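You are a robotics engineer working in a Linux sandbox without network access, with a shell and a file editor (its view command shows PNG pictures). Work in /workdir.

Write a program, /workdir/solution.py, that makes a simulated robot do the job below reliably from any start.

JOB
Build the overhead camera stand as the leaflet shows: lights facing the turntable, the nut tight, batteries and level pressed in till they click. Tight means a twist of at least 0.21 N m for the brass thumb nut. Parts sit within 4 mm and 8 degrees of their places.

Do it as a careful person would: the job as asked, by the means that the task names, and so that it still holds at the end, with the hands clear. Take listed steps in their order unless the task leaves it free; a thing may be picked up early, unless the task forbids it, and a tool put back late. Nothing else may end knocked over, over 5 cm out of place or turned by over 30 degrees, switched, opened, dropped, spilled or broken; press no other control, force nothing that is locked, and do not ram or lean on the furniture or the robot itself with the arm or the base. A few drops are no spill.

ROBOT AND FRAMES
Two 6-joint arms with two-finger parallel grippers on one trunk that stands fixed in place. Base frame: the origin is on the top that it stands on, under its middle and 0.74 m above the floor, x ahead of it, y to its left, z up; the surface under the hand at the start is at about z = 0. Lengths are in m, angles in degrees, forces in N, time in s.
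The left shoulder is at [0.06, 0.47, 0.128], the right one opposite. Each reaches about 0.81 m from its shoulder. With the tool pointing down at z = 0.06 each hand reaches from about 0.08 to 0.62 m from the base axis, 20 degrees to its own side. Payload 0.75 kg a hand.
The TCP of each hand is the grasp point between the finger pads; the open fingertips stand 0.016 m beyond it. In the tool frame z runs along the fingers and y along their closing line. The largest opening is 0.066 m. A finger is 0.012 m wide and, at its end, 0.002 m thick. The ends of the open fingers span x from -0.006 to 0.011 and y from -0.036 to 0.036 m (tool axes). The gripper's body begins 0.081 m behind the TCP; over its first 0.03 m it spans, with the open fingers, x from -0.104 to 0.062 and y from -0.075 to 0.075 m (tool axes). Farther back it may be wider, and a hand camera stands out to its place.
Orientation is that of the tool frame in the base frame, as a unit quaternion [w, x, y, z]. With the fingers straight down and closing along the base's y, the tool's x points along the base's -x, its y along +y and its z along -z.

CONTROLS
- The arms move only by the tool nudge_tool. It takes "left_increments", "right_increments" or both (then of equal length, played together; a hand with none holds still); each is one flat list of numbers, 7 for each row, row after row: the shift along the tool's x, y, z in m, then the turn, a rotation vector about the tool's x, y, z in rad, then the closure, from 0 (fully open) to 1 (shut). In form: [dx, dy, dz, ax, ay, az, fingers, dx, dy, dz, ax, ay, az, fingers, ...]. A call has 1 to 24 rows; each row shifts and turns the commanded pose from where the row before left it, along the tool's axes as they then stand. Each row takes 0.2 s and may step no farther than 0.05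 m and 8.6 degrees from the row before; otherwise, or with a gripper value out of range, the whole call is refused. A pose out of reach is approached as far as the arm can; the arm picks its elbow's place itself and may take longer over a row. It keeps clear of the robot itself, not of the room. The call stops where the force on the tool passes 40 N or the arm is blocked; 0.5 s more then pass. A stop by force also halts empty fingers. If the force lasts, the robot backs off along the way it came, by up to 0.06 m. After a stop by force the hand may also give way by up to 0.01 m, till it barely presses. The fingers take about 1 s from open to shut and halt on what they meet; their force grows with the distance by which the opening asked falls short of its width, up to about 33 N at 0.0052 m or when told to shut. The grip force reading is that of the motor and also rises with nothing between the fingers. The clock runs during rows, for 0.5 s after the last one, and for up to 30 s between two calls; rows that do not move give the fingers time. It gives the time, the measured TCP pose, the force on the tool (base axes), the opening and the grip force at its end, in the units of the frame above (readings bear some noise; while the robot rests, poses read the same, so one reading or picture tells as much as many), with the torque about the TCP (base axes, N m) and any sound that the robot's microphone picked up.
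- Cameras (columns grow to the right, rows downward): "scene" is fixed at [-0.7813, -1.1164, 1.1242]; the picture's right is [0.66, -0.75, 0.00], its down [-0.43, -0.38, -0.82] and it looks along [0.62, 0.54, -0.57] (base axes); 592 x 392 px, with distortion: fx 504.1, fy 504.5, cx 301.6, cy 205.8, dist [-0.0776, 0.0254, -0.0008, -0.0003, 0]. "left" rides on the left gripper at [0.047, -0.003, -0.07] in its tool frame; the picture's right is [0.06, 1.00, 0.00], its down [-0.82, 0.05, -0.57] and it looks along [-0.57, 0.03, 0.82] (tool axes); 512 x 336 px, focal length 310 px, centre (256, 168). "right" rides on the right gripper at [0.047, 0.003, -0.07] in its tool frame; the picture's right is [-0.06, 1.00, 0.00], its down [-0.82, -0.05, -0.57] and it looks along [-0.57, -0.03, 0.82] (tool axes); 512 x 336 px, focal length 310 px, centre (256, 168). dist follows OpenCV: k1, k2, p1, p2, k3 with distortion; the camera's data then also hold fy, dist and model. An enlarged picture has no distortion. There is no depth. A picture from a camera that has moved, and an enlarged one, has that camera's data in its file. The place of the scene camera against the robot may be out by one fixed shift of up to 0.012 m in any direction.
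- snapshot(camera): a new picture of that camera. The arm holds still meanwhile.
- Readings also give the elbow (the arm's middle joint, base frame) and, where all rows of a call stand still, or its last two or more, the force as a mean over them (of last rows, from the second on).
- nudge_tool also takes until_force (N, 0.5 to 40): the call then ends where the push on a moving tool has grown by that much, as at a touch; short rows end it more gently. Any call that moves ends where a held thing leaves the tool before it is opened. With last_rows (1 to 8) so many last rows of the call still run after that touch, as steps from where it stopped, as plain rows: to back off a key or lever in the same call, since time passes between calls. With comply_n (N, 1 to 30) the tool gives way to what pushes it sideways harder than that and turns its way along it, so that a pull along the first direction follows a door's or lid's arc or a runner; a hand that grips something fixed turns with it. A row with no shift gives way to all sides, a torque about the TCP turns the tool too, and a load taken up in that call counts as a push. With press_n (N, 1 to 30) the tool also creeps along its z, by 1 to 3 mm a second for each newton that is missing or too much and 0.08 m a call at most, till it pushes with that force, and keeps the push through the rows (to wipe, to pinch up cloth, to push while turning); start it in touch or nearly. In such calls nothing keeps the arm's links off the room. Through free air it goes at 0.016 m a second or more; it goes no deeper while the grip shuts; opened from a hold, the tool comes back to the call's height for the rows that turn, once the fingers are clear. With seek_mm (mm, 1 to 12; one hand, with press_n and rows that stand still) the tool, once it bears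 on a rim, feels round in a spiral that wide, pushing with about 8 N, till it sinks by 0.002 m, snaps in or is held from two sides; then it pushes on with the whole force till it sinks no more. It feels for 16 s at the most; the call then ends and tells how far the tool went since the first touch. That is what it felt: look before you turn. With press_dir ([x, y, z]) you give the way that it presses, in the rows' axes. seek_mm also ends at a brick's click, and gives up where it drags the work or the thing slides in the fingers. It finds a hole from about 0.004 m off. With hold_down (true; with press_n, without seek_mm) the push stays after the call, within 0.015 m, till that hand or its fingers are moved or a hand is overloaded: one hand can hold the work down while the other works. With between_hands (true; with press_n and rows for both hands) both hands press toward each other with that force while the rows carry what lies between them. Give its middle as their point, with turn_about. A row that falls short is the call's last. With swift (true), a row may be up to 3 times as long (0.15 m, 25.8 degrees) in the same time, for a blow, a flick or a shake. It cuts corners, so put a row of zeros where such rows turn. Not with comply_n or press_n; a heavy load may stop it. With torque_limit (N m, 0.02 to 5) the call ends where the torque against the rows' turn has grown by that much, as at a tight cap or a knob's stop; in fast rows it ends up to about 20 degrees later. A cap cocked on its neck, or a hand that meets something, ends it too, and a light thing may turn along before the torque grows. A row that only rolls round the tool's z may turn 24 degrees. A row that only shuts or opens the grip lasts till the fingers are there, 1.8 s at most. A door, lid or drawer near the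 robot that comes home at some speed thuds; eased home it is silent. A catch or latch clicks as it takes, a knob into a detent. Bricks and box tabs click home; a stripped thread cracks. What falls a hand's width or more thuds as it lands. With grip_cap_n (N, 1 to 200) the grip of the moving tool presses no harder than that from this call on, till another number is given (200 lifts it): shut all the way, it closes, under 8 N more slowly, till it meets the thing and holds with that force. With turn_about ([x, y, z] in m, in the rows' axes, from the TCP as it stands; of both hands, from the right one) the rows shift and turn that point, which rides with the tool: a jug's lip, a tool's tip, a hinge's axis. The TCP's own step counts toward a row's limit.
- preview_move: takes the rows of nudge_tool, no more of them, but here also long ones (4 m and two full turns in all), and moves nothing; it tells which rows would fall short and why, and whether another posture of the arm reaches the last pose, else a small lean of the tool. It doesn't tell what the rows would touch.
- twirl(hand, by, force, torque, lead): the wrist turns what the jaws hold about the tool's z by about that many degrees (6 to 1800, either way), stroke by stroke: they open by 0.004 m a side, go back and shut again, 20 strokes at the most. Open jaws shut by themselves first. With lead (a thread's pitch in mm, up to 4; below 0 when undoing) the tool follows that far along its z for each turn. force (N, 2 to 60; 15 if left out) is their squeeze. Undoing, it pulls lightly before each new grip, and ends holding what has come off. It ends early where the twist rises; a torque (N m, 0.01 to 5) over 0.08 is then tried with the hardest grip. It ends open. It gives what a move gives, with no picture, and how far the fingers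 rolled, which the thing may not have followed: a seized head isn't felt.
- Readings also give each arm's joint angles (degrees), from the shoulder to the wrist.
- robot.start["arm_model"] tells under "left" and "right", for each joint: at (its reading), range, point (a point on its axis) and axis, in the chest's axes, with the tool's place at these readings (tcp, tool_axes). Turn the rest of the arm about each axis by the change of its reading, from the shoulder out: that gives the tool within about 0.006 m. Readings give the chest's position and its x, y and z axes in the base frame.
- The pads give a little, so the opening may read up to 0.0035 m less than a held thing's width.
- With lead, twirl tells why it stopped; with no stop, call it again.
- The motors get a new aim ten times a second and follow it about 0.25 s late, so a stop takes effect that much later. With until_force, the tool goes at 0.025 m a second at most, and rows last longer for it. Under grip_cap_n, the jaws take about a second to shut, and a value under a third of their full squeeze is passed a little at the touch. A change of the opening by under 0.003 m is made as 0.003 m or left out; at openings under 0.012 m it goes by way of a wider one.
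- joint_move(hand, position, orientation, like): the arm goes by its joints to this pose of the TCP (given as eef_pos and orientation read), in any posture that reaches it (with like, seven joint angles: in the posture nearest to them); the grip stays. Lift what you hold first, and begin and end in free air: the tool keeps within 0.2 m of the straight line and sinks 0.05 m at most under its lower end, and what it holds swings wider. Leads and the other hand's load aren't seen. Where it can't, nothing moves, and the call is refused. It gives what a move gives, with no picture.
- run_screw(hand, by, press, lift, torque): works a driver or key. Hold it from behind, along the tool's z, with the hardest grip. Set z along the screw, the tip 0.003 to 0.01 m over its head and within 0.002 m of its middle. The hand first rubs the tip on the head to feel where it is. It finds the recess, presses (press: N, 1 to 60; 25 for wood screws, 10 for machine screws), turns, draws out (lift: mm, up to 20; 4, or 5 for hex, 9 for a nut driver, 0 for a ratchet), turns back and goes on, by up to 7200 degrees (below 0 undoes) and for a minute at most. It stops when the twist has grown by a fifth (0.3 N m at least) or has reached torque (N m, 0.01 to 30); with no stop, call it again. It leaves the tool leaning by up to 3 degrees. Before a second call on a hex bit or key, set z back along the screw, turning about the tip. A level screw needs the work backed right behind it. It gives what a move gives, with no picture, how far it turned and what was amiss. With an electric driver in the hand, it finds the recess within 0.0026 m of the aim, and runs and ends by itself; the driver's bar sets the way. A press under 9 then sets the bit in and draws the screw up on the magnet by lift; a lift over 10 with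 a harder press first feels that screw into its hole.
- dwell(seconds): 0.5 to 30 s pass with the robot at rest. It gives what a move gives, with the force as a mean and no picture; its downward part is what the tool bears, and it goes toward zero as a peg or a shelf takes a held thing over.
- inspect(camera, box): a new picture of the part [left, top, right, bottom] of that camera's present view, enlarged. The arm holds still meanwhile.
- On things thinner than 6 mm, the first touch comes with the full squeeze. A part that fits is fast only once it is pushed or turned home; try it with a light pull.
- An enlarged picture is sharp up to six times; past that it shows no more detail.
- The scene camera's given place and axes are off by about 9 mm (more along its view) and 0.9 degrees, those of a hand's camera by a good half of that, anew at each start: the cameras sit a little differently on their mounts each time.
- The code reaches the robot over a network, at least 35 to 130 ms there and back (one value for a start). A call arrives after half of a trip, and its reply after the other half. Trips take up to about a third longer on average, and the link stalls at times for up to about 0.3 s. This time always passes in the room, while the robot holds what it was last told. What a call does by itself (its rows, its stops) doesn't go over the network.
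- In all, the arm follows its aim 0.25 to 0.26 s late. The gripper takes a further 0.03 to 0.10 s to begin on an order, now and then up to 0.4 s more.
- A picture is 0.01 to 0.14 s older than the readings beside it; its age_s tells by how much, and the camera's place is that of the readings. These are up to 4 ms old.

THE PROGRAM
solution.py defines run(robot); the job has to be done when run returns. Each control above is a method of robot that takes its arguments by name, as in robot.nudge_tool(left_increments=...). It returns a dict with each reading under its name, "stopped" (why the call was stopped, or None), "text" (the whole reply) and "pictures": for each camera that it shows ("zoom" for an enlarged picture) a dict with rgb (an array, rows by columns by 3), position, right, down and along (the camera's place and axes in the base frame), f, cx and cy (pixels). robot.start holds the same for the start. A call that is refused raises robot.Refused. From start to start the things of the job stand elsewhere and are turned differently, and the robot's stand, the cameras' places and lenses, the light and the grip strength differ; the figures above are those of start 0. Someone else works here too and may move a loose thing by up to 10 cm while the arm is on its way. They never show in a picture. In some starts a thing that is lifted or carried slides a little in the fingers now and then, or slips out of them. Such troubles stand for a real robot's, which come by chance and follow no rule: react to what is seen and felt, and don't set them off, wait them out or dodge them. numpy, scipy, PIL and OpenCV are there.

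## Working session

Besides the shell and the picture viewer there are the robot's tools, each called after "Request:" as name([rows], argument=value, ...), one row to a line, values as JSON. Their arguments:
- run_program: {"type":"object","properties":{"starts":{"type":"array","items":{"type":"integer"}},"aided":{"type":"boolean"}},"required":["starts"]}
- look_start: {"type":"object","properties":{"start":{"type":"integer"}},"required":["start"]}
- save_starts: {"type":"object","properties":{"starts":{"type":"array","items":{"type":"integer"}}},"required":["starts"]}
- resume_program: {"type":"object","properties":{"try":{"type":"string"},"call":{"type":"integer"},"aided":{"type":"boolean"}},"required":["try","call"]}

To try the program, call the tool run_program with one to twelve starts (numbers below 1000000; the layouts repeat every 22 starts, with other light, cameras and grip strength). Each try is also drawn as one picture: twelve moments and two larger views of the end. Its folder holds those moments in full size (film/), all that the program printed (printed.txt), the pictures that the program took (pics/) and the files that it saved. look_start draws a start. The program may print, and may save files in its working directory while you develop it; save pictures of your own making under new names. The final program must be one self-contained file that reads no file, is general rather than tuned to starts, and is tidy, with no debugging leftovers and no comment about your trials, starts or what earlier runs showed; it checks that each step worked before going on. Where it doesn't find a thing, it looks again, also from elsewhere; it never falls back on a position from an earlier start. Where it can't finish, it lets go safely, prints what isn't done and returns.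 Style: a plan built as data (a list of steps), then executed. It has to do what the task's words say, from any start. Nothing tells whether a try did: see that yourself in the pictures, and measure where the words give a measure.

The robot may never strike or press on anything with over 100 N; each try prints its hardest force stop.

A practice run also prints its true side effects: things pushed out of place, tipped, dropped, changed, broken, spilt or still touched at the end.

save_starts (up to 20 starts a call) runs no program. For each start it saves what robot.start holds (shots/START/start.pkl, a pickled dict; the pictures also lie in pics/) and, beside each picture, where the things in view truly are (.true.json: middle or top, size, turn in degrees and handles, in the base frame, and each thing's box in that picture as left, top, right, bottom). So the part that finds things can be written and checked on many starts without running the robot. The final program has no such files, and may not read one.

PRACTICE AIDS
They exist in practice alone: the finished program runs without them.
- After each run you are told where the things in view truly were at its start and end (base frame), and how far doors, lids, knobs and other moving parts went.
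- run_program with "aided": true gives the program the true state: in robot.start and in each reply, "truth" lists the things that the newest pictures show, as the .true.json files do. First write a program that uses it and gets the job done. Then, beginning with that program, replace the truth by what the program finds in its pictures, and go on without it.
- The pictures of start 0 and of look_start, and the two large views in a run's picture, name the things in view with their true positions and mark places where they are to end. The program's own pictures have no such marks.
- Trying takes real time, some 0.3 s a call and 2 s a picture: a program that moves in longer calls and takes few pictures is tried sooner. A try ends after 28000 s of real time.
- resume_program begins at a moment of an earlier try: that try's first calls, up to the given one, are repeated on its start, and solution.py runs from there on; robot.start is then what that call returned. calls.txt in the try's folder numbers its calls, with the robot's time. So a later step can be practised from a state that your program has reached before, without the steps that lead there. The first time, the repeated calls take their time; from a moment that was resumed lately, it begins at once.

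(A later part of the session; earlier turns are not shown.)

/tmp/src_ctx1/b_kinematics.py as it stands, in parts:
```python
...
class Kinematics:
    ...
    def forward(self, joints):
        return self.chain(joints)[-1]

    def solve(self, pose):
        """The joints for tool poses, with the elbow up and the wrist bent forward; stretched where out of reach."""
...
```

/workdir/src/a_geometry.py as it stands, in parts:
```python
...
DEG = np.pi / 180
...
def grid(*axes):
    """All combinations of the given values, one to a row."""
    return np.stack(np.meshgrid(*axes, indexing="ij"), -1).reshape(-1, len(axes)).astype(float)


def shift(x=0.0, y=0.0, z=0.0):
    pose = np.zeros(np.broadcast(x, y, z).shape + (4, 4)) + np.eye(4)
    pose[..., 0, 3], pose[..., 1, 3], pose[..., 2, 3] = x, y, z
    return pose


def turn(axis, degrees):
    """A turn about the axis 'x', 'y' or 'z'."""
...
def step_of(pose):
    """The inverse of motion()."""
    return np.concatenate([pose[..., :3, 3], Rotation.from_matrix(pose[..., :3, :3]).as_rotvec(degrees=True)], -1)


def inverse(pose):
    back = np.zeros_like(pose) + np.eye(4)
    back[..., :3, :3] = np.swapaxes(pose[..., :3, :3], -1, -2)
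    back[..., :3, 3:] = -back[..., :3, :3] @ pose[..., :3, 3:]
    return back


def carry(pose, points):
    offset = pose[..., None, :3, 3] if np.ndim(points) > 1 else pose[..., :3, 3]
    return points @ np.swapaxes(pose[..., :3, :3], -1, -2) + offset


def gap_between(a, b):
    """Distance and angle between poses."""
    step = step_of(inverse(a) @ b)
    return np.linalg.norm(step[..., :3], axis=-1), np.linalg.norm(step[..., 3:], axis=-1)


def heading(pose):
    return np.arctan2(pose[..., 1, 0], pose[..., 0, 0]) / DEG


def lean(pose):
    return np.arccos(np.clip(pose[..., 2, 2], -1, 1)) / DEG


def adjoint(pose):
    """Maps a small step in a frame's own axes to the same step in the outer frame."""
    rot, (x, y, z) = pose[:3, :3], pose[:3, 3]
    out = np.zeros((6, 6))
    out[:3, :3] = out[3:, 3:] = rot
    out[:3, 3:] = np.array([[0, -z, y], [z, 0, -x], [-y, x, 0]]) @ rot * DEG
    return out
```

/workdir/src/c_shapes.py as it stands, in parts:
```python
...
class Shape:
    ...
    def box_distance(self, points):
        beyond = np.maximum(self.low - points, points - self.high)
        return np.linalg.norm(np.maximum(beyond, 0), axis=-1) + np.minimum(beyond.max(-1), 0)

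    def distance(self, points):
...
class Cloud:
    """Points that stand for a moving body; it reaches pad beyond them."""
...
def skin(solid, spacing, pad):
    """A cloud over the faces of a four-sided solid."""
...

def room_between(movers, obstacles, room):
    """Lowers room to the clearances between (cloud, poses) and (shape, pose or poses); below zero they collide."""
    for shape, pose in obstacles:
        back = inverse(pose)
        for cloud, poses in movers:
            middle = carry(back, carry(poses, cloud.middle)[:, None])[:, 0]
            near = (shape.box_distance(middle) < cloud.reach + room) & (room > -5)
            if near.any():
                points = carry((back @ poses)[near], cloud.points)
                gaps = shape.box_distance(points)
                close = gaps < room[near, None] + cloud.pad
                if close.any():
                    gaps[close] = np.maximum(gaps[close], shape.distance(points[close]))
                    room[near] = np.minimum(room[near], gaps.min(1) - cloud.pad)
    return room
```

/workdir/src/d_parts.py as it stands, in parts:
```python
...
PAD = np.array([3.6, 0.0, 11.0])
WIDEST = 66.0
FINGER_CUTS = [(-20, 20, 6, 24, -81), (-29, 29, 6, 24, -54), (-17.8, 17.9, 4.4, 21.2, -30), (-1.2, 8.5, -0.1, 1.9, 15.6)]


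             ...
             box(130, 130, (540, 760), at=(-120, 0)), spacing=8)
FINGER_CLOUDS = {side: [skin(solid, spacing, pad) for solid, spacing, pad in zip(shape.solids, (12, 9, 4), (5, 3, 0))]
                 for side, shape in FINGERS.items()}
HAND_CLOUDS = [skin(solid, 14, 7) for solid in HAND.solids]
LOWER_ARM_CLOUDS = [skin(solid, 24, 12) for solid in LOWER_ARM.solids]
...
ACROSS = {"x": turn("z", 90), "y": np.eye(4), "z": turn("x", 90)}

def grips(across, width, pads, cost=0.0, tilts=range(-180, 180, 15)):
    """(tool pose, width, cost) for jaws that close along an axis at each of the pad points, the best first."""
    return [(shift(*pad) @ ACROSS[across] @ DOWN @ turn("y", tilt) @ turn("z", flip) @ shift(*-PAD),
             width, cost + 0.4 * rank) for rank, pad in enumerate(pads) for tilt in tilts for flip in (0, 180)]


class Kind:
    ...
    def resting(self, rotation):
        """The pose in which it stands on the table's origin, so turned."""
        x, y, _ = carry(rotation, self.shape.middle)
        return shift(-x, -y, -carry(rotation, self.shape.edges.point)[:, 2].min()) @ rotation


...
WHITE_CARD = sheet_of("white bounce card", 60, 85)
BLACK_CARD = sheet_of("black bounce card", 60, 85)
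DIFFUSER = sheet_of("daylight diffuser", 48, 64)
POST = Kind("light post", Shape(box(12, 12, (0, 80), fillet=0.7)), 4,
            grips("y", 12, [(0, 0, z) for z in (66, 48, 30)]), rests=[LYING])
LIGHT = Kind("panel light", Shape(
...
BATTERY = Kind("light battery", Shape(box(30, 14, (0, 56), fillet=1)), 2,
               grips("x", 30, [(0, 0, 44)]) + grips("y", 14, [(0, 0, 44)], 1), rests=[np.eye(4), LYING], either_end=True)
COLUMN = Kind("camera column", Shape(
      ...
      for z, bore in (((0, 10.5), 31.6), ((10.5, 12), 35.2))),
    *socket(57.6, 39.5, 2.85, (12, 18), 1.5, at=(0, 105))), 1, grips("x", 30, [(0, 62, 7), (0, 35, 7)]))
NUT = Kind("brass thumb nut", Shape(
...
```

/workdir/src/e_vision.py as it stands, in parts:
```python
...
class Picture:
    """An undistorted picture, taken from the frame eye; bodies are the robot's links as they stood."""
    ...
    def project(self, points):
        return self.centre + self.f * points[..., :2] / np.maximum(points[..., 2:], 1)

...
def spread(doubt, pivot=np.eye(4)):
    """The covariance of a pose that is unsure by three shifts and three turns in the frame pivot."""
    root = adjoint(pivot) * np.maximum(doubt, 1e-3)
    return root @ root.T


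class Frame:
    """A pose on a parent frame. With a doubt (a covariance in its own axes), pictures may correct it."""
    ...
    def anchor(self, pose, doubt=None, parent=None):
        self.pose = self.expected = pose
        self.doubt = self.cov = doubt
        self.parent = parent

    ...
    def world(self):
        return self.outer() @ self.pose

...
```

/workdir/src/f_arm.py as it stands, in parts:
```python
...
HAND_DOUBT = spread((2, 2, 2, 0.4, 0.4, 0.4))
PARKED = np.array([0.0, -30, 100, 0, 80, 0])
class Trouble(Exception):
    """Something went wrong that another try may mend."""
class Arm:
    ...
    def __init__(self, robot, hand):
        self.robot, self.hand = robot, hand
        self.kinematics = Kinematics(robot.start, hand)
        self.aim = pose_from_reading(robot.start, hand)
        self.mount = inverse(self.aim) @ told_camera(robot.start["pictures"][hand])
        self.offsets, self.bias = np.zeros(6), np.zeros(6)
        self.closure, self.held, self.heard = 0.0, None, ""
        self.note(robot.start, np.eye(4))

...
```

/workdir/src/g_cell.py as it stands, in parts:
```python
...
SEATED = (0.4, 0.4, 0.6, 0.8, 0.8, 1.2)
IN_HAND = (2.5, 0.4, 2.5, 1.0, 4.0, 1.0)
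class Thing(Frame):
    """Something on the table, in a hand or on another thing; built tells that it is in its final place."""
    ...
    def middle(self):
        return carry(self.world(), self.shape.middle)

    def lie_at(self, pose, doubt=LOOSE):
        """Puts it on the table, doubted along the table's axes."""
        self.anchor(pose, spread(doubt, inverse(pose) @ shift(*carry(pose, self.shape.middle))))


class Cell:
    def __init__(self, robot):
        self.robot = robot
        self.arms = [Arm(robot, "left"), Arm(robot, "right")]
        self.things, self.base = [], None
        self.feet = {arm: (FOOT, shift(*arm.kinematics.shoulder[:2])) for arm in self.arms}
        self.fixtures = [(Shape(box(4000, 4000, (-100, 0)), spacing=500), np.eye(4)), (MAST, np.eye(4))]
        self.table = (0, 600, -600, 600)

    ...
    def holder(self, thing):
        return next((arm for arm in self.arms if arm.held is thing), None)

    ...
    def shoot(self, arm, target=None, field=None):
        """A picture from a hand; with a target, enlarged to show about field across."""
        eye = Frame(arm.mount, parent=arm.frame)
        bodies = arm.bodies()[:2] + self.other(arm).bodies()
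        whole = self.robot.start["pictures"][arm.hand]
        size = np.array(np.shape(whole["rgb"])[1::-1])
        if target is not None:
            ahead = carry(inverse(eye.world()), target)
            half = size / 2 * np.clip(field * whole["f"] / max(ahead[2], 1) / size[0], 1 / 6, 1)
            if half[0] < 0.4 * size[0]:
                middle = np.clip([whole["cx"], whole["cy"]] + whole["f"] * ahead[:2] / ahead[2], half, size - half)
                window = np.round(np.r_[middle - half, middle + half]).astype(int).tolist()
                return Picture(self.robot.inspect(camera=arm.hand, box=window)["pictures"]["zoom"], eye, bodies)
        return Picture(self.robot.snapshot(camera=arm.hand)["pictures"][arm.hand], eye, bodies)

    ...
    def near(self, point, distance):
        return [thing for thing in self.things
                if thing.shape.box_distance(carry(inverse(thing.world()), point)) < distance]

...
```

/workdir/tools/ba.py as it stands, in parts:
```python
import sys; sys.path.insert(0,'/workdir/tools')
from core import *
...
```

```bash
cd /workdir; 
python3 - <<'E'
p='/workdir/src/g_cell.py'; s=open(p).read()
s=s.replace('''        whole = self.robot.start["pictures"][arm.hand]
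        size = np.array(np.shape(whole["rgb"])[1::-1])
''','''        whole, size = arm.whole, arm.whole.size
''').replace('field * whole["f"] / max','field * whole.f / max').replace('np.clip([whole["cx"], whole["cy"]] + whole["f"] * ahead[:2] / ahead[2], half, size - half)','np.clip(whole.project(ahead), half, size - half)')
open(p,'w').write(s)
p='/workdir/src/f_arm.py'; s=open(p).read()
s=s.replace('''        self.offsets, self.bias = np.zeros(6), np.zeros(6)
''','''        self.whole = Picture(robot.start["pictures"][hand], None)
        self.offsets, self.bias = np.zeros(6), np.zeros(6)
''')
open(p,'w').write(s)
E
cat > src/h_route.py <<'E'
# ---------------------------------------------------------------- choosing hands, grips and ways to pass a thing on

STAND_OFF, LIFT = 50.0, 45.0
RELAY_COST, HANDOVER_COST = 4.0, 5.0
LOWEST_POINTS = np.vstack([solid.high for solid in HAND.solids] + [solid.low for solid in HAND.solids])
AIR_PLACES = shift(x=[250, 200, 300], z=[260, 340, 340])
AIR_TURNS = np.array([np.eye(4), *turn("x", [-45, 45]), *turn("y", [-45, 45])])
Move = namedtuple("Move", "arm grip width to pose")


def opening(width):
    return np.minimum(width + 13, WIDEST)


def reach_cost(arm, hands, lift):
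    """How awkward each hand pose is, with its way in along the fingers and its way up."""
    cost = np.full(hands.shape[:-2], np.inf)
    fine = (hands[..., 2, 2] < 0.15) & ((hands[..., 2, :3] @ LOWEST_POINTS.T).min(-1) + hands[..., 2, 3] > 8)
    hands = hands[fine]
    joints = arm.kinematics.solve(np.array([hands, hands @ shift(z=-STAND_OFF), shift(z=lift) @ hands]))
    leeway = np.where(np.ptp(joints, axis=0).max(-1) < 60, arm.leeway(joints).min(0), 0)
    awkward = ((180 - lean(hands)) / 45) ** 2 + (joints[0, :, 3] / 70) ** 2 + 5 / np.maximum(leeway, 1)
    cost[fine] = np.where(leeway > 3, awkward, np.inf)
    return cost


class Stations:
    """Poses of a thing, with the cost of holding it there for each pose, arm, twin and grip."""

    def __init__(self, route, poses, lift):
        self.route, self.poses, self.lift, self.checked = route, poses, lift, set()
        self.cost = np.array([[reach_cost(arm, self.hands(index), lift) for arm in route.cell.arms]
                              for index in range(len(poses))], np.float32).reshape(-1, 2, *route.holds.shape[:2])

    def hands(self, index):
        return self.poses[index] @ self.route.holds

    def check(self, index, with_other_arm=False):
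        """Adds what is in the way at one station to its costs. Tells whether that was new."""
        if index in self.checked:
            return False
        self.checked.add(index)
        cell, thing = self.route.cell, self.route.thing
        for arm, cost in zip(cell.arms, self.cost[index]):
            obstacles = cell.obstacles(arm, [thing], alone=not with_other_arm)
            itself = [(thing.shape, self.poses[index])]
            for up, back, width, there in ((0, 0, 0, itself), (0, STAND_OFF / 2, 0, itself), (0, STAND_OFF, WIDEST, []),
                                           (self.lift / 2, 0, 0, []), (self.lift, 0, 0, [])):
                fine = np.nonzero(np.isfinite(cost))
                hands = shift(z=up) @ self.hands(index)[fine] @ shift(z=-back)
                gaps = opening(np.maximum(thing.kind.widths[fine[1]], width))
                room = cell.room(arm, arm.kinematics.solve(hands), gaps, obstacles + there, enough=12)
                cost[fine] += np.where(room > 1, 0.6 * (1 - room / 12) ** 2, np.inf)
            for pose in cell.shunned:
                fine = np.nonzero(np.isfinite(cost))
                cost[fine] += 2 * (np.abs(self.hands(index)[fine] - pose) @ [1, 1, 1, 0.02] < 0.4).all(-1)
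        return True


class Route:
    """The cheapest chain of grips that takes a thing to a pose, if need be by the table or from hand to hand."""

    def __init__(self, cell, thing, goal, lift, keep_grip):
        self.cell, self.thing, kind = cell, thing, thing.kind
        self.grips, self.holder, self.keep_grip = kind.grips.copy(), cell.holder(thing), keep_grip
        if keep_grip:
            distance, angle = gap_between(kind.twins[:, None] @ self.grips, inverse(thing.pose))
            twin, self.present = np.unravel_index(np.argmin(distance + angle), distance.shape)
            thing.turn_over(kind.twins[twin])
            self.grips[self.present] = inverse(thing.pose)
        self.holds = kind.twins[:, None] @ self.grips
        self.seat = Stations(self, goal[None], lift)
        self.seat.check(0)
        self.table = self.air = self.clash = None

    def first_costs(self):
        """The cost of starting with each arm, twin and grip."""
        cost = np.full(self.seat.cost.shape[1:], np.inf)
        if self.keep_grip:
            cost[self.cell.arms.index(self.holder), 0, self.present] = 0
            return cost
        start = Stations(self, self.thing.world()[None], 0 if self.holder else LIFT)
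        if self.holder:
            start.cost[0, self.cell.arms.index(self.holder)] = np.inf
        start.check(0, with_other_arm=bool(self.holder))
        return start.cost[0] + self.thing.kind.grip_costs

    def table_poses(self):
        """Free spots on the table, spread out, in each way that the thing can rest."""
        kind, (x0, x1, y0, y1) = self.thing.kind, self.cell.table
        spots = shift(*grid(np.arange(x0 + 70, x1 - 70, 25), np.arange(max(y0 + 70, -560), min(y1 - 70, 560), 25)).T)
        obstacles = self.cell.obstacles(self.cell.arms[0], [self.thing], alone=True)[1:] + list(self.cell.feet.values())
        probe = Cloud(np.array([[0, 0, 8.0], [0, 0, 60.0]]), kind.shape.reach)
        room = room_between([(probe, spots)], obstacles, np.full(len(spots), 70.0))
        chosen = []
        for spot in spots[[i for i in np.argsort(np.abs(spots[:, 1, 3]) / 12 - room) if room[i] > 14]]:
            if all(np.abs(spot - other).max() > 70 for other in chosen) and len(chosen) < 16:
                chosen.append(spot)
        return np.array([spot @ turn("z", yaw) @ rest for spot in chosen for rest in kind.rests
                         for yaw in range(0, 360, 45)]).reshape(-1, 4, 4)

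    def add_relays(self):
        self.table = Stations(self, self.table_poses(), LIFT)
        poses = AIR_PLACES[:, None, None] @ turn("z", np.arange(0, 360, 45))[:, None] @ AIR_TURNS
        self.air = Stations(self, poses.reshape(-1, 4, 4) @ shift(*-self.thing.shape.middle), 0)
        distance = np.linalg.norm(carry(self.grips, PAD)[:, None, None] - carry(self.holds, PAD), axis=-1)
        apart = np.einsum("gi,thi->gth", self.grips[:, :3, 2], self.holds[..., :3, 2]) < 0.4
        self.clash = np.where(apart & (distance > 20), 0, np.inf).astype(np.float32)
        self.cleared = set()

    def check_clash(self, grip):
        """Rules out the second hand's grips that would meet the first hand. Tells whether that was new."""
        if grip in self.cleared:
            return False
        self.cleared.add(grip)
        fine, widths = np.nonzero(np.isfinite(self.clash[grip])), self.thing.kind.widths
        second = [(cloud, self.holds[fine]) for cloud in HAND_CLOUDS] + [
            (cloud, self.holds[fine] @ shift(y=side * opening(widths[fine[1]]) / 2))
            for side in FINGERS for cloud in FINGER_CLOUDS[side]]
        first = [(HAND, self.grips[grip])] + [
            (FINGERS[side], self.grips[grip] @ shift(y=side * widths[grip] / 2)) for side in FINGERS]
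        room = room_between(second, first, np.full(len(fine[0]), 16.0))
        self.clash[grip][fine] = np.where(room > 7, 1 - room / 16, np.inf)
        return True

    def onward(self, rest):
        """Given the cost still to come for each arm and grip: that of going by each table and air station first."""
        rest = (rest + self.thing.kind.grip_costs).astype(np.float32)[:, None]
        by_table = self.table.cost.min(2) + (self.table.cost + rest).min((1, 2, 3), keepdims=True)[:, 0] + RELAY_COST
        by_air = self.air.cost[:, :, 0] + HANDOVER_COST
        for giver in (0, 1):
            taking = (self.air.cost + rest)[:, 1 - giver].reshape(len(by_air), -1)
            best = np.argsort(taking, 1)[:, :40]
            both = self.clash.reshape(len(self.grips), -1)[:, best] + np.take_along_axis(taking, best, 1)
            by_air[:, giver] += both.min(2).T
        return by_table, by_air

    def best(self):
        """The next move: which arm holds the thing how, and where it takes it."""
        first, direct = self.first_costs(), self.seat.cost[0].min(1)
        if (first + direct[:, None]).min() > first.min() + direct.min() + RELAY_COST or np.isinf(first + direct[:, None]).all():
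            self.add_relays()
        while True:
            ways = {"seat": (self.seat, direct[None])}
            for _ in range(2 if self.table else 0):
                by_table, by_air = self.onward(np.concatenate([cost for _, cost in ways.values()]).min(0))
                ways.update(table=(self.table, by_table), air=(self.air, by_air))
            total = first + np.concatenate([cost for _, cost in ways.values()]).min(0)[:, None]
            if np.isinf(total).all():
                raise Trouble(f"no way to take the {self.thing.name} to its place")
            arm, twin, grip = np.unravel_index(np.argmin(total), total.shape)
            to = min(ways, key=lambda name: ways[name][1][:, arm, grip].min(initial=np.inf))
            stations, index = ways[to][0], np.argmin(ways[to][1][:, arm, grip])
            if not (stations.check(index) or to == "air" and self.check_clash(grip)):
                twins = self.thing.kind.twins
                pose = stations.poses[index] @ twins[0 if to == "air" else np.argmin(stations.cost[index, arm, :, grip])]
                return Move(self.cell.arms[arm], self.holds[twin, grip], self.thing.kind.widths[grip], to, pose)
E
python3 - <<'E'
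p='/workdir/src/g_cell.py'; s=open(p).read()
s=s.replace('''    def lie_at(self''','''    def turn_over(self, twin):
        """Describes the same thing by one of its twin poses."""
        back = adjoint(inverse(twin))
        self.anchor(self.pose @ twin, back @ self.doubt @ back.T, self.parent)

    def lie_at(self''')
s=s.replace("        self.things, self.base = [], None\n","        self.things, self.base, self.shunned = [], None, []\n")
open(p,'w').write(s)
E
cat > src/k_plan.py <<'E'
# ---------------------------------------------------------------- the plan

Step = namedtuple("Step", "title kind on seat mouth finish", defaults=[None])
PLAN = [
    Step("turntable", TURNTABLE, "base", shift(*PIN, 11), 8),
    Step("white card", WHITE_CARD, "base", shift(-72, 52.5, 11) @ turn("z", 35), 14),
    Step("black card", BLACK_CARD, "base", shift(72, 52.5, 11) @ turn("z", -35), 14),
    Step("left post", POST, "base", shift(-125, -27.5, 11), 25),
    Step("right post", POST, "base", shift(125, -27.5, 11), 25),
    Step("left light", LIGHT, "left post", shift(z=64) @ turn("z", -90), 16),
    Step("right light", LIGHT, "right post", shift(z=64) @ turn("z", 90), 16),
    Step("left diffuser", DIFFUSER, "left light", shift(0, 16.9, 5.2), 45),
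    Step("right diffuser", DIFFUSER, "right light", shift(0, 16.9, 5.2), 45),
    Step("left battery", BATTERY, "left light", shift(0, -22.5, 5), 31, "click"),
    Step("right battery", BATTERY, "right light", shift(0, -22.5, 5), 31, "click"),
    Step("column", COLUMN, "base", shift(0, 77.5, 11), 50),
    Step("arm", BRACKET, "column", shift(z=161.5) @ turn("z", 180), 26),
    Step("nut", NUT, "arm", shift(z=12), 14, "tighten"),
    Step("camera", CAMERA, "arm", shift(0, 105, -10), 28),
    Step("level", LEVEL, "arm", shift(0, 50, 12), 5, "click"),
]
E
cat > tools/truthcell.py <<'E'
"""dev: build a Cell from truth lists"""
import sys; sys.path.insert(0,'/workdir/tools')
from core import *
KINDS={k.name:k for k in list(globals().values()) if isinstance(k,Kind)}
class FakeRobot:
    def __init__(s,start): s.start=start
def merge(lists):
    T=[]
    for L in lists:
        for t in L:
            if not any(u['name']==t['name'] and np.linalg.norm(np.subtract(u['centre'],t['centre']))<.01 for u in T): T.append(t)
    return T
def saved_truth(k): return merge([json.load(open(f))['things'] for f in glob.glob(f'/workdir/shots/{k}/pics/*.true.json')])
def truth_pose(t):
    kind=KINDS[t['name']]; c=np.array(t['centre'])*1000; R=turn('z',t['yaw']+(180 if kind in(LIGHT,BRACKET) else 0))
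    if kind is BATTERY and t['tilt']>45: R=R@LYING
    m=kind.shape.middle.copy()
    if kind is BASE: m[2]=30.5
    return shift(*c)@R@shift(*-m)
def fill(cell,T):
    by=lambda n:[t for t in T if t['name']==n]
    def add(kind,pose,parent=None):
        th=Thing(kind,pose)
        if parent: th.anchor(pose,spread((1,1,.3,1.5,1.5,2)),parent)
        else: th.lie_at(pose)
        cell.things.append(th); return th
    for t in T:
        k=KINDS.get(t['name'])
        if k in(BASE,TURNTABLE,LIGHT,BATTERY,BRACKET,NUT,CAMERA,LEVEL):
            P=truth_pose(t); P[2,3]=k.resting(np.block([[P[:3,:3],np.zeros((3,1))],[np.zeros(3),1]]))[2,3] if k is not BASE else 0
            th=add(k,P)
            if k is BASE: cell.base=th
    p=[np.array(t['centre'][:2])*1000 for t in by('light post')]; d=p[1]-p[0]
    block=add(BLOCK,shift(*(p[0]+p[1])/2)@turn('z',np.degrees(np.arctan2(d[1],d[0]))))
    for k,x in((POST,-55),(COLUMN,0),(POST,55)): add(k,shift(x,0,6),block)
    b=by('black bounce card')[0]; c=np.array(b['centre'][:2])*1000; d=c-np.array(by('daylight diffuser')[0]['centre'][:2])*1000
    R=turn('z',b['yaw']); R=R if R[:2,1]@d>0 else R@turn('z',180)
    rack=add(RACK,shift(*c)@R@shift(y=-66))
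    for k,y in((DIFFUSER,-66),(DIFFUSER,-22),(WHITE_CARD,22),(BLACK_CARD,66)): add(k,shift(0,y,6),rack)
E
cat > /tmp/r1.py <<'E'
import sys,time; sys.path.insert(0,'/workdir/tools')
from truthcell import *
for k in map(int,sys.argv[1:]):
    st=pickle.load(open(f'/workdir/shots/{k}/start.pkl','rb')); cell=Cell(FakeRobot(st)); T=saved_truth(k); fill(cell,T)
    cell.table=(-60,700,-680,660)
    for a in cell.arms: a.motors=PARKED.copy(); a.frame=Frame(a.kinematics.forward(PARKED),HAND_DOUBT)
    done={'base':cell.base}; print('start',k,'base',cell.base.pose[:2,3],round(heading(cell.base.pose)))
    for step in PLAN:
        c=[t for t in cell.things if t.kind is step.kind and not t.built]
        goal=done[step.on].world()@step.seat
        if not c:
            c=[Thing(step.kind,goal)]; cell.things.append(c[0]); th=c[0]; txt='(missing)'
        else:
            th=min(c,key=lambda t:np.linalg.norm(t.middle()-goal[:3,3])); t0=time.time(); txt=''
            try:
              for n in range(4):
                m=Route(cell,th,goal,step.mouth+25,False).best()
                h=th.world()@m.grip; h2=m.pose@m.grip
                for a in cell.arms: a.held=None; a.motors=PARKED.copy(); a.frame=Frame(a.kinematics.forward(PARKED),HAND_DOUBT)
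                m.arm.frame=Frame(h,HAND_DOUBT); m.arm.held=th; th.anchor(inverse(m.grip),spread(IN_HAND),m.arm.frame); m.arm.gap=m.width
                m=Route(cell,th,goal,step.mouth+25,True).best(); h2=m.pose@inverse(th.pose)
                q=m.arm.kinematics.solve(h2)
                txt+=f' {m.arm.hand[0]} w{m.width:.0f} {180-lean(h):.0f}>{m.to}{180-lean(h2):.0f}(lw{m.arm.leeway(q):.0f},r{q[3]:.0f})'
                if m.to=='air': m.arm.frame.pose=h2; m.arm.motors=q
                else:
                    m.arm.held=None; th.lie_at(m.pose); m.arm.frame=Frame(m.arm.kinematics.forward(PARKED),HAND_DOUBT)
                if m.to=='seat': break
            except Trouble as e: txt+=' !!! '+str(e)
            txt+=' %.1fs'%(time.time()-t0)
        for a in cell.arms: a.held=None; a.motors=PARKED.copy(); a.frame=Frame(a.kinematics.forward(PARKED),HAND_DOUBT)
        th.anchor(step.seat,spread(SEATED),done[step.on]); th.built=True; done[step.title]=th
        print('  ',step.title,txt,flush=True)
E
export OMP_NUM_THREADS=1; time python3 -c "
import sys; sys.path.insert(0,'tools')
from truthcell import *
print([t for t in saved_truth(0) if t['name'] in('light battery','panel light')])
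print(sum(len(c.points) for c in HAND_CLOUDS),[len(c.points) for c in FINGER_CLOUDS[1]],sum(len(c.points) for c in LOWER_ARM_CLOUDS),sum(len(c.points) for c in TOP_ARM_CLOUDS),LIGHT.shape.middle)"; python3 /tmp/r1.py 0 4
```

```text
[{'name': 'panel light', 'centre': [0.41, 0.428, 0.025], 'size': [0.056, 0.055, 0.05], 'yaw': -120.0, 'tilt': 0, 'foot_top_z': [0.0, 0.05], 'box': [219, 147, 234, 165]}, {'name': 'panel light', 'centre': [0.316, 0.243, 0.025], 'size': [0.056, 0.055, 0.05], 'yaw': -170.0, 'tilt': 0, 'foot_top_z': [0.0, 0.05], 'box': [229, 170, 248, 188]}, {'name': 'light battery', 'centre': [0.041, 0.144, 0.007], 'size': [0.03, 0.014, 0.056], 'yaw': 117.0, 'tilt': 90, 'foot_top_z': [0.0, 0.014], 'box': [195, 216, 208, 229]}]
688 [64, 104, 484] 264 178 [ 0.   -5.26 25.  ]
start 0 base [309. -63.] -88
real	0m0.930s
user	0m0.735s
sys	0m0.091s
Traceback (most recent call last):
  File "/tmp/r1.py", line 21, in <module>
    m=Route(cell,th,goal,step.mouth+25,True).best(); h2=m.pose@inverse(th.pose)
      ~~~~~^^^^^^^^^^^^^^^^^^^^^^^^^^^^^^^^^
  File "/workdir/src/h_route.py", line 67, in __init__
    distance, angle = gap_between(kind.twins[:, None] @ self.grips, inverse(thing.pose))
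                      ~~~~~~~~~~~^^^^^^^^^^^^^^^^^^^^^^^^^^^^^^^^^^^^^^^^^^^^^^^^^^^^^^^
  File "/workdir/src/a_geometry.py", line 68, in gap_between
    step = step_of(inverse(a) @ b)
  File "/workdir/src/a_geometry.py", line 51, in step_of
    return np.concatenate([pose[..., :3, 3], Rotation.from_matrix(pose[..., :3, :3]).as_rotvec(degrees=True)], -1)
                                             ~~~~~~~~~~~~~~~~~~~~^^^^^^^^^^^^^^^^^^^
  File "scipy/spatial/transform/_rotation.pyx", line 1128, in scipy.spatial.transform._rotation.Rotation.from_matrix
ValueError: Expected `matrix` to have shape (3, 3) or (N, 3, 3), got (24, 10, 3, 3)
```

```bash
cd /workdir; python3 - <<'E'
p='/workdir/src/a_geometry.py'; s=open(p).read()
s=s.replace('''    step = step_of(inverse(a) @ b)
    return np.linalg.norm(step[..., :3], axis=-1), np.linalg.norm(step[..., 3:], axis=-1)''','''    cos = (np.sum(a[..., :3, :3] * b[..., :3, :3], (-2, -1)) - 1) / 2
    return np.linalg.norm((a - b)[..., :3, 3], axis=-1), np.arccos(np.clip(cos, -1, 1)) / DEG''')
open(p,'w').write(s)
p='/workdir/src/d_parts.py'; s=open(p).read()
s=s.replace('''FINGER_CUTS = [(-20, 20, 6, 24, -81), (-29, 29, 6, 24, -54), (-17.8, 17.9, 4.4, 21.2, -30), (-1.2, 8.5, -0.1, 1.9, 15.6)]''','''FINGER_CUTS = [(-20, 20, 6, 24, -81), (-29, 29, 6, 24, -54), (-17.8, 17.9, 4.4, 21.2, -30),
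               (-7.6, 12.1, 1.6, 9.3, -2), (-1.2, 8.5, -0.1, 1.9, 15.6)]''')
s=s.replace('''FINGER_CLOUDS = {side: [skin(solid, spacing, pad) for solid, spacing, pad in zip(shape.solids, (12, 9, 4), (5, 3, 0))]
                 for side, shape in FINGERS.items()}''','''FINGER_CLOUDS = {side: list(map(skin, shape.solids, (14, 11, 7, 4), (5, 3, 1, 0))) for side, shape in FINGERS.items()}''')
s=s.replace("HAND_CLOUDS = [skin(solid, 14, 7)","HAND_CLOUDS = [skin(solid, 16, 7)")
open(p,'w').write(s)
E
export OMP_NUM_THREADS=1; python3 /tmp/r1.py 0 > /tmp/o0 & python3 /tmp/r1.py 4 > /tmp/o4; wait; cat /tmp/o0 /tmp/o4
```

```text
start 0 base [309. -63.] -88
   turntable  r w3 0>seat0(lw26,r-0) 1.4s
   white card  r w4 15>seat15(lw14,r15) 0.4s
   black card  r w4 0>seat0(lw26,r0) 0.4s
   left post  l w12 15>seat15(lw25,r-16) 0.7s
   right post  l w12 45>seat45(lw12,r25) 0.7s
   left light  l w56 0>seat0(lw21,r0) 0.3s
   right light  l w56 45>seat45(lw14,r23) 0.4s
   left diffuser  r w4 30>seat30(lw18,r-30) 0.5s
   right diffuser  r w4 0>seat0(lw25,r0) 0.4s
   left battery  l w30 0>table0(lw18,r0) r w30 15>table15(lw19,r2) r w30 15>table15(lw19,r2) r w30 15>table15(lw19,r2) 69.5s
   right battery (missing)
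   column  l w20 30>seat30(lw16,r19) 0.5s
   arm  !!! no way to take the camera arm to its place 7.2s
   nut  l w27 30>seat30(lw12,r-0) 0.4s
   camera  r w38 0>seat0(lw16,r0) 0.3s
   level (missing)
start 4 base [318. 180.] -90
   turntable  l w3 0>seat0(lw23,r0) 1.2s
   white card  l w4 45>seat45(lw6,r70) 0.6s
   black card  r w4 30>seat30(lw14,r-5) 0.6s
   left post  l w12 15>seat15(lw27,r-11) 0.7s
   right post  l w12 15>seat15(lw25,r-15) 0.8s
   left light  l w56 0>seat0(lw27,r0) 0.3s
   right light  l w56 0>seat0(lw24,r-0) 0.3s
   left diffuser  l w4 45>seat45(lw17,r-53) 0.4s
   right diffuser  l w4 45>seat45(lw27,r-49) 0.5s
   left battery  l w30 0>table0(lw23,r-0) r w30 15>table15(lw23,r-3) r w30 15>table15(lw23,r-3) r w30 15>table15(lw23,r-3) 81.7s
   right battery (missing)
   column  l w20 0>seat0(lw21,r0) 0.5s
   arm  l w30 15>seat15(lw13,r10) 0.2s
   nut  r w27 15>table15(lw26,r17) l w27 0>seat0(lw14,r-0) 22.1s
   camera  l w38 15>seat15(lw26,r11) 0.3s
   level  r w18 0>table0(lw23,r0) l w18 0>seat0(lw19,r0) 14.8s
```

```bash
cd /workdir; export OMP_NUM_THREADS=1; cat > /tmp/r2.py <<'E'
import sys,time; sys.path.insert(0,'/workdir/tools')
from truthcell import *
import cProfile,pstats
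k=0
st=pickle.load(open(f'/workdir/shots/{k}/start.pkl','rb')); cell=Cell(FakeRobot(st)); T=saved_truth(k); fill(cell,T)
cell.table=(-60,700,-680,660)
for a in cell.arms: a.motors=PARKED.copy(); a.frame=Frame(a.kinematics.forward(PARKED),HAND_DOUBT)
done={'base':cell.base}
for step in PLAN:
    c=[t for t in cell.things if t.kind is step.kind and not t.built]
    goal=done[step.on].world()@step.seat
    if not c: c=[Thing(step.kind,goal)]; cell.things.append(c[0])
    th=c[0]
    if step.title in('left battery','arm'):
        R=Route(cell,th,goal,step.mouth+25,False); 
        for a in(0,1):
            for g in np.flatnonzero(np.isfinite(R.seat.cost[0,a].min(0))): print(step.title,a,g,R.seat.cost[0,a,:,g],round(180-lean(R.grips[g])))
        pr=cProfile.Profile(); pr.enable()
        try: R.best()
        except Trouble as e: print(e)
        pr.disable(); pstats.Stats(pr).sort_stats('cumtime').print_stats(12)
        print(len(R.table.checked),len(R.air.checked),len(R.cleared),R.table.poses[::8*len(th.kind.rests),:2,3].round().tolist())
    th.anchor(step.seat,spread(SEATED),done[step.on]); th.built=True; done[step.title]=th
E
python3 /tmp/r2.py | grep -v '^$' | cut -c1-220
```

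```text
left battery 0 2 [ inf  inf 1.39  inf] 165
left battery 0 4 [ inf  inf 2.05  inf] 150
left battery 0 5 [ inf  inf 2.03  inf] 150
left battery 0 6 [ inf  inf 3.49  inf] 135
left battery 0 7 [ inf  inf 3.44  inf] 135
left battery 0 8 [ inf  inf 5.71  inf] 120
left battery 0 9 [ inf  inf 5.36  inf] 120
left battery 0 16 [4.23  inf  inf  inf] 60
left battery 0 17 [4.28  inf  inf  inf] 60
left battery 0 18 [2.39  inf  inf  inf] 45
left battery 0 19 [2.43  inf  inf  inf] 45
left battery 0 20 [1.19  inf  inf  inf] 30
left battery 0 21 [1.2 inf inf inf] 30
left battery 0 22 [0.62 1.02  inf  inf] 15
left battery 0 23 [0.6  1.15  inf  inf] 15
left battery 0 24 [0.6  0.55  inf  inf] 0
left battery 0 25 [0.55 0.6   inf  inf] 0
left battery 0 26 [1.15 0.6   inf  inf] 15
left battery 0 27 [1.02 0.62  inf  inf] 15
left battery 0 28 [inf 1.2 inf inf] 30
left battery 0 29 [ inf 1.19  inf  inf] 30
left battery 0 30 [ inf 2.43  inf  inf] 45
left battery 0 31 [ inf 2.39  inf  inf] 45
left battery 0 32 [ inf 4.28  inf  inf] 60
left battery 0 33 [ inf 4.23  inf  inf] 60
left battery 0 40 [ inf  inf  inf 5.36] 120
left battery 0 41 [ inf  inf  inf 5.71] 120
left battery 0 42 [ inf  inf  inf 3.44] 135
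left battery 0 43 [ inf  inf  inf 3.49] 135
left battery 0 44 [ inf  inf  inf 2.03] 150
left battery 0 45 [ inf  inf  inf 2.05] 150
left battery 0 47 [ inf  inf  inf 1.39] 165
left battery 1 20 [ inf 1.26  inf  inf] 30
left battery 1 23 [ inf 1.94  inf  inf] 15
left battery 1 26 [1.94  inf  inf  inf] 15
left battery 1 29 [1.26  inf  inf  inf] 30
         8251943 function calls (8247751 primitive calls) in 9.108 seconds
   Ordered by: cumulative time
   List reduced from 139 to 12 due to restriction <12>
   ncalls  tottime  percall  cumtime  percall filename:lineno(function)
        1    0.039    0.039    9.108    9.108 /workdir/src/h_route.py:138(best)
       78    0.031    0.000    7.940    0.102 /workdir/src/h_route.py:38(check)
     1313    0.975    0.001    7.882    0.006 /workdir/src/c_shapes.py:239(room_between)
      650    0.025    0.000    7.766    0.012 /workdir/src/g_cell.py:52(room)
   248100    1.533    0.000    3.544    0.000 /workdir/src/c_shapes.py:175(box_distance)
   492470    2.017    0.000    2.642    0.000 /workdir/src/a_geometry.py:61(carry)
   769926    1.604    0.000    1.604    0.000 {method 'reduce' of 'numpy.ufunc' objects}
   262973    0.088    0.000    0.920    0.000 {method 'max' of 'numpy.ndarray' objects}
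      154    0.383    0.002    0.547    0.004 /workdir/src/h_route.py:126(onward)
56 8 12 [[585.0, -10.0], [610.0, 65.0], [535.0, -85.0], [610.0, -85.0], [85.0, -135.0], [560.0, 140.0], [110.0, 140.0], [535.0, -160.0], [610.0, -160.0], [10.0, -160.0], [10.0, 165.0], [185.0, 190.0], [85.0, -210.0], [11
arm 1 24 [0.61] 0
arm 1 25 [0.63] 0
arm 1 26 [0.82] 15
arm 1 27 [0.64] 15
arm 1 29 [1.42] 30
arm 1 72 [0.77] 0
arm 1 73 [0.93] 0
arm 1 74 [0.6] 15
arm 1 75 [0.61] 15
arm 1 76 [0.99] 30
arm 1 77 [0.99] 30
no way to take the camera arm to its place
         10438255 function calls (10431171 primitive calls) in 10.189 seconds
   Ordered by: cumulative time
   List reduced from 137 to 12 due to restriction <12>
   ncalls  tottime  percall  cumtime  percall filename:lineno(function)
        1    0.041    0.041   10.189   10.189 /workdir/src/h_route.py:138(best)
       80    0.046    0.001    9.491    0.119 /workdir/src/h_route.py:38(check)
      800    0.031    0.000    9.258    0.012 /workdir/src/g_cell.py:52(room)
     1601    1.200    0.001    9.110    0.006 /workdir/src/c_shapes.py:239(room_between)
   316307    1.794    0.000    3.825    0.000 /workdir/src/c_shapes.py:175(box_distance)
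   630890    2.196    0.000    3.017    0.000 /workdir/src/a_geometry.py:61(carry)
   969933    1.491    0.000    1.491    0.000 {method 'reduce' of 'numpy.ufunc' objects}
   328714    0.112    0.000    0.857    0.000 {method 'max' of 'numpy.ndarray' objects}
79 0 0 [[610.0, -117.0], [610.0, 33.0], [585.0, -192.0], [560.0, 108.0], [85.0, 133.0], [610.0, -42.0], [35.0, -267.0], [10.0, 158.0], [560.0, 183.0], [485.0, 183.0], [610.0, -267.0], [510.0, 258.0], [585.0, 258.0], [535
```

```bash
cd /workdir; python3 - <<'E'
p='/workdir/src/c_shapes.py'; s=open(p).read()
a=s.index('def room_between(')
s=s[:a]+'''def room_between(movers, obstacles, room):
    """Lowers room to the clearances between (cloud, poses) and (shape, pose or poses); below zero they collide."""
    middles = np.stack([carry(poses, cloud.middle) for cloud, poses in movers], 1)
    reaches = np.array([cloud.reach for cloud, _ in movers])
    for shape, pose in obstacles:
        back = inverse(pose)
        beyond = shape.box_distance(carry(back, middles)) - reaches
        for k in np.flatnonzero(np.any(beyond < room[:, None], 0)):
            (cloud, poses), near = movers[k], (beyond[:, k] < room) & (room > -5)
            if near.any():
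                points = carry((back[near] if back.ndim > 2 else back) @ poses[near], cloud.points)
                gaps = shape.box_distance(points)
                close = gaps < room[near, None] + cloud.pad
                if close.any():
                    gaps[close] = np.maximum(gaps[close], shape.distance(points[close]))
                    room[near] = np.minimum(room[near], gaps.min(1) - cloud.pad)
    return room
'''
s=s.replace('''        beyond = np.maximum(self.low - points, points - self.high)
        return np.linalg.norm(np.maximum(beyond, 0), axis=-1) + np.minimum(beyond.max(-1), 0)
''','''        x, y, z = np.moveaxis(np.maximum(self.low - points, points - self.high), -1, 0)
        most = np.maximum(np.maximum(x, y), z)
        return np.where(most < 0, most, np.sqrt(np.maximum(x, 0) ** 2 + np.maximum(y, 0) ** 2 + np.maximum(z, 0) ** 2))
''')
open(p,'w').write(s)

p='/workdir/src/d_parts.py'; s=open(p).read()
s=s.replace('''def grips(across, width, pads, cost=0.0, tilts=range(-180, 180, 15)):
    """(tool pose, width, cost) for jaws that close along an axis at each of the pad points, the best first."""
    return [(shift(*pad) @ ACROSS[across] @ DOWN @ turn("y", tilt) @ turn("z", flip) @ shift(*-PAD),''','''def grips(across, width, pads, cost=0.0, tilts=range(-180, 180, 15), short=0.0):
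    """(tool pose, width, cost) for jaws that close along an axis at each of the pad points, or short of them."""
    return [(shift(*pad) @ ACROSS[across] @ DOWN @ turn("y", tilt) @ turn("z", flip) @ shift(*-PAD - short * UP),''')
s=s.replace('''grips("x", 30, [(0, 0, 44)]) + grips("y", 14, [(0, 0, 44)], 1), rests''','''grips("x", 30, [(0, 0, 43)], short=2.5), rests''')
s=s.replace('''grips("y", 12, [(0, 0, z) for z in (66, 48, 30)]), rests''','''grips("y", 12, [(0, 0, z) for z in (62, 42, 22)], short=2.5), rests''')
s=s.replace('''grips("x", 30, [(0, 62, 7), (0, 35, 7)])''','''grips("x", 30, [(0, 64, 6), (0, 32, 6)], short=2)''')
open(p,'w').write(s)

p='/workdir/src/h_route.py'; s=open(p).read()
a=s.index('    def table_poses('); b=s.index('    def add_relays(')
s=s[:a]+'''    def table_poses(self):
        """Ways to set the thing down on free spots, spread over the part of the table that the arms share best."""
        cell, kind, (x0, x1, y0, y1) = self.cell, self.thing.kind, self.cell.table
        spots = grid(np.arange(x0 + 60, x1 - 60, 30), np.arange(max(y0 + 60, -480), min(y1 - 60, 480), 30))
        turns = np.array([turn("z", yaw) @ rest for rest in kind.rests for yaw in range(0, 360, 45)]).reshape(-1, 4, 4)
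        poses = shift(*spots.T)[:, None] @ turns
        obstacles = cell.obstacles(cell.arms[0], [self.thing], alone=True)[1:] + [cell.feet[cell.arms[0]]]
        room = room_between([(kind.cloud, poses.reshape(-1, 4, 4))], obstacles, np.full(poses.size // 16, 35.0))
        room = room.reshape(poses.shape[:2])
        farthest = np.max([np.linalg.norm(spots - arm.kinematics.shoulder[:2], axis=1) for arm in cell.arms], 0)
        chosen = []
        for index in np.argsort(farthest - 4 * room.max(1, initial=0)):
            if np.any(room[index] > 14) and np.all(np.linalg.norm(spots[chosen] - spots[index], axis=1) > 70):
                chosen.append(index)
        return poses[chosen[:14]][room[chosen[:14]] > 14]

'''+s[b:]
a=s.index('    def onward(')
s=s[:a]+'''    def taking(self, stations, rest):
        return stations.cost + (rest + self.thing.kind.grip_costs).astype(np.float32)[:, None]

    def onward(self, rest):
        """Given the cost still to come for each arm and grip: that of going by each table and air station first."""
        by_table = self.table.cost.min(2) + self.taking(self.table, rest).min((1, 2, 3), keepdims=True)[:, 0] + RELAY_COST
        by_air = self.air.cost[:, :, 0] + HANDOVER_COST
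        for giver in (0, 1):
            taking = self.taking(self.air, rest)[:, 1 - giver].reshape(len(by_air), -1)
            best = np.argsort(taking, 1)[:, :60]
            both = self.clash.reshape(len(self.grips), -1)[:, best] + np.take_along_axis(taking, best, 1)
            by_air[:, giver] += both.min(2).T
        return {"table": (self.table, by_table), "air": (self.air, by_air)}

    def chain(self, first):
        """The cheapest moves by the costs known so far, each as (arm, twin, grip, to, stations, index)."""
        levels = [{"seat": (self.seat, self.seat.cost.min(2))}]
        rests = [self.seat.cost[0].min(1)]
        for _ in range(2 if self.table else 0):
            levels.append({**levels[0], **self.onward(rests[-1])})
            rests.append(np.concatenate([cost for _, cost in levels[-1].values()]).min(0))
        total, moves = first + rests.pop()[:, None], []
        if np.isinf(total).all():
            raise Trouble(f"no way to take the {self.thing.name} to its place")
        while True:
            (arm, twin, grip), ways = np.unravel_index(np.argmin(total), total.shape), levels.pop()
            to = min(ways, key=lambda name: ways[name][1][:, arm, grip].min(initial=np.inf))
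            stations, index = ways[to][0], np.argmin(ways[to][1][:, arm, grip])
            moves.append((arm, twin, grip, to, stations, index))
            if to == "seat":
                return moves
            total = self.taking(stations, rests.pop())[index]
            if to == "air":
                total[arm], total[1 - arm] = np.inf, total[1 - arm] + self.clash[grip]

    def best(self):
        """The next move: which arm holds the thing how, and where it takes it."""
        first, direct = self.first_costs(), self.seat.cost[0].min(1)[:, None]
        if not (first + direct).min() < first.min() + direct.min() + RELAY_COST:
            self.add_relays()
        moves = self.chain(first)
        while any([stations.check(index) | (to == "air" and self.check_clash(grip))
                   for _, _, grip, to, stations, index in moves]):
            moves = self.chain(first)
        (arm, twin, grip, to, stations, index), kind = moves[0], self.thing.kind
        pose = stations.poses[index] @ kind.twins[0 if to == "air" else np.argmin(stations.cost[index, arm, :, grip])]
        return Move(self.cell.arms[arm], self.holds[twin, grip], kind.widths[grip], to, pose)
'''
open(p,'w').write(s)
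E
export OMP_NUM_THREADS=1; python3 /tmp/r1.py 0 1 2 3 4 5 6 7 8 9 > /tmp/o0 2>&1 & python3 /tmp/r1.py 10 11 12 13 14 15 16 17 18 19 > /tmp/o4 2>&1; wait; cat /tmp/o0 /tmp/o4 | grep -E "start|table[0-9]|air|!!!|Error|File|>seat(60|75|90)" | cut -c1-150
```

```text
start 0 base [309. -63.] -88
   arm  l w30 0>table0(lw15,r-0) r w30 0>seat0(lw16,r0) 1.9s
start 1 base [ 249. -118.] -158
   left light  l w56 0>table0(lw25,r0) r w56 0>seat0(lw20,r0) 2.2s
   right light  l w56 0>table0(lw25,r0) r w56 0>seat0(lw27,r-0) 2.3s
   left battery  l w30 45>table45(lw17,r-36) r w30 15>seat15(lw24,r-9) 2.4s
start 2 base [272. -15.] -92
   right light  l w56 0>table0(lw26,r-0) r w56 0>seat0(lw28,r0) 2.7s
   left diffuser  r w4 60>seat60(lw11,r-60) 0.3s
   left battery  l w30 30>seat60(lw15,r87) 0.5s
   arm  l w30 0>table0(lw17,r0) r w30 15>seat15(lw19,r-14) 2.7s
start 3 base [258. -57.] 19
   left light  l w56 0>table0(lw22,r-0) r w56 0>seat0(lw28,r-0) 2.2s
   right light  l w56 0>table0(lw22,r0) r w56 15>seat15(lw24,r-10) 1.8s
   left battery  l w30 0>table0(lw18,r0) r w30 30>seat60(lw25,r-65) 4.4s
start 4 base [318. 180.] -90
   left battery  l w30 30>seat60(lw18,r61) 0.1s
   nut  r w27 15>table15(lw24,r17) l w27 0>seat0(lw14,r-0) 10.2s
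   level  r w18 0>table0(lw25,r0) l w18 0>seat0(lw19,r-0) 6.1s
start 5 base [333.  38.] 87
   right diffuser  r w4 45>air45(lw20,r27) l w4 30>seat30(lw21,r-30) 0.8s
   left battery  r w30 0>table0(lw18,r-0) r w30 45>seat45(lw14,r54) 3.8s
start 6 base [312. -19.] -90
   left diffuser  r w4 60>seat60(lw14,r-61) 0.3s
   right battery  l w30 0>table0(lw25,r0) r w30 30>seat60(lw18,r83) 4.3s
start 7 base [339.  47.] -77
   white card  r w4 45>air45(lw21,r28) l w4 30>seat30(lw9,r-7) 0.8s
   left diffuser  r w4 75>seat75(lw12,r-78) 0.4s
start 8 base [301.  82.] -90
   white card  r w4 45>air45(lw21,r28) l w4 15>seat15(lw16,r-2) 0.9s
   left diffuser  r w4 45>air45(lw20,r27) l w4 30>seat30(lw24,r-33) 0.8s
   left battery  l w30 30>seat60(lw17,r76) 0.5s
start 9 base [303. -25.] -84
   right light  l w56 0>table0(lw25,r-0) r w56 0>seat0(lw27,r0) 2.0s
   arm  l w30 0>table0(lw21,r-0) r w30 15>seat15(lw17,r-13) 1.6s
start 10 base [351. -29.] -94
   left diffuser  r w4 60>seat60(lw11,r-60) 0.3s
   arm  l w30 0>table0(lw24,r-0) r w30 15>seat15(lw15,r-14) 2.1s
start 11 base [267.  30.] -90
   left diffuser  r w4 45>air45(lw20,r27) l w4 30>seat30(lw26,r-33) 0.9s
start 12 base [308. -18.] -93
   left diffuser  r w4 75>seat75(lw13,r-75) 0.5s
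   left battery  l w30 30>seat60(lw18,r84) 0.1s
   right battery  r w30 30>seat60(lw16,r87) 0.1s
   arm  l w30 15>table15(lw8,r11) r w30 15>seat15(lw17,r-14) 2.4s
start 13 base [386. -95.] -88
   right post  l w12 60>seat60(lw8,r46) 0.8s
   right light  l w56 0>table0(lw27,r-0) r w56 0>seat0(lw27,r0) 3.9s
   left battery  l w30 30>seat60(lw13,r83) 0.5s
   column  l w20 60>seat60(lw16,r57) 0.6s
   arm  l w30 0>table0(lw26,r-0) r w30 0>seat0(lw14,r0) 3.0s
start 14 base [302. -10.] -93
   left diffuser  r w4 30>air30(lw25,r15) l w4 45>seat45(lw25,r-50) 0.8s
   arm  l w30 15>table15(lw8,r11) r w30 15>seat15(lw15,r-14) 2.9s
start 15 base [267. 122.] 4
   black card  r w4 45>air45(lw21,r28) l w4 15>seat15(lw17,r-7) 0.9s
   left battery  r w30 30>table60(lw26,r64) l w30 0>seat0(lw26,r-0) 2.4s
   right battery  l w30 30>table60(lw18,r-44) l w30 0>seat0(lw19,r-0) 1.5s
   level  r w18 0>table0(lw24,r0) l w18 0>seat0(lw20,r0) 7.0s
start 16 base [281. 116.] -94
   white card  r w4 45>air45(lw21,r28) l w4 15>seat15(lw15,r6) 1.0s
start 17 base [317.  80.] -90
   white card  r w4 45>air45(lw21,r28) l w4 15>seat15(lw15,r-2) 0.9s
   left diffuser  r w4 45>air45(lw20,r27) l w4 30>seat30(lw23,r-33) 0.8s
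start 18 base [ 303. -113.] -86
   right post  l w12 60>seat60(lw4,r43) 0.7s
   right light  l w56 0>table0(lw26,r-0) r w56 0>seat0(lw27,r0) 3.4s
   arm  l w30 30>table30(lw15,r4) r w30 0>seat0(lw19,r0) 2.0s
start 19 base [ 321. -117.] 91
   left post  l w12 45>table45(lw19,r25) r w12 45>seat45(lw12,r-26) 4.2s
   left light  l w56 0>table0(lw25,r0) r w56 0>seat0(lw28,r0) 2.3s
   left battery  r w30 30>seat60(lw24,r68) 0.1s
```

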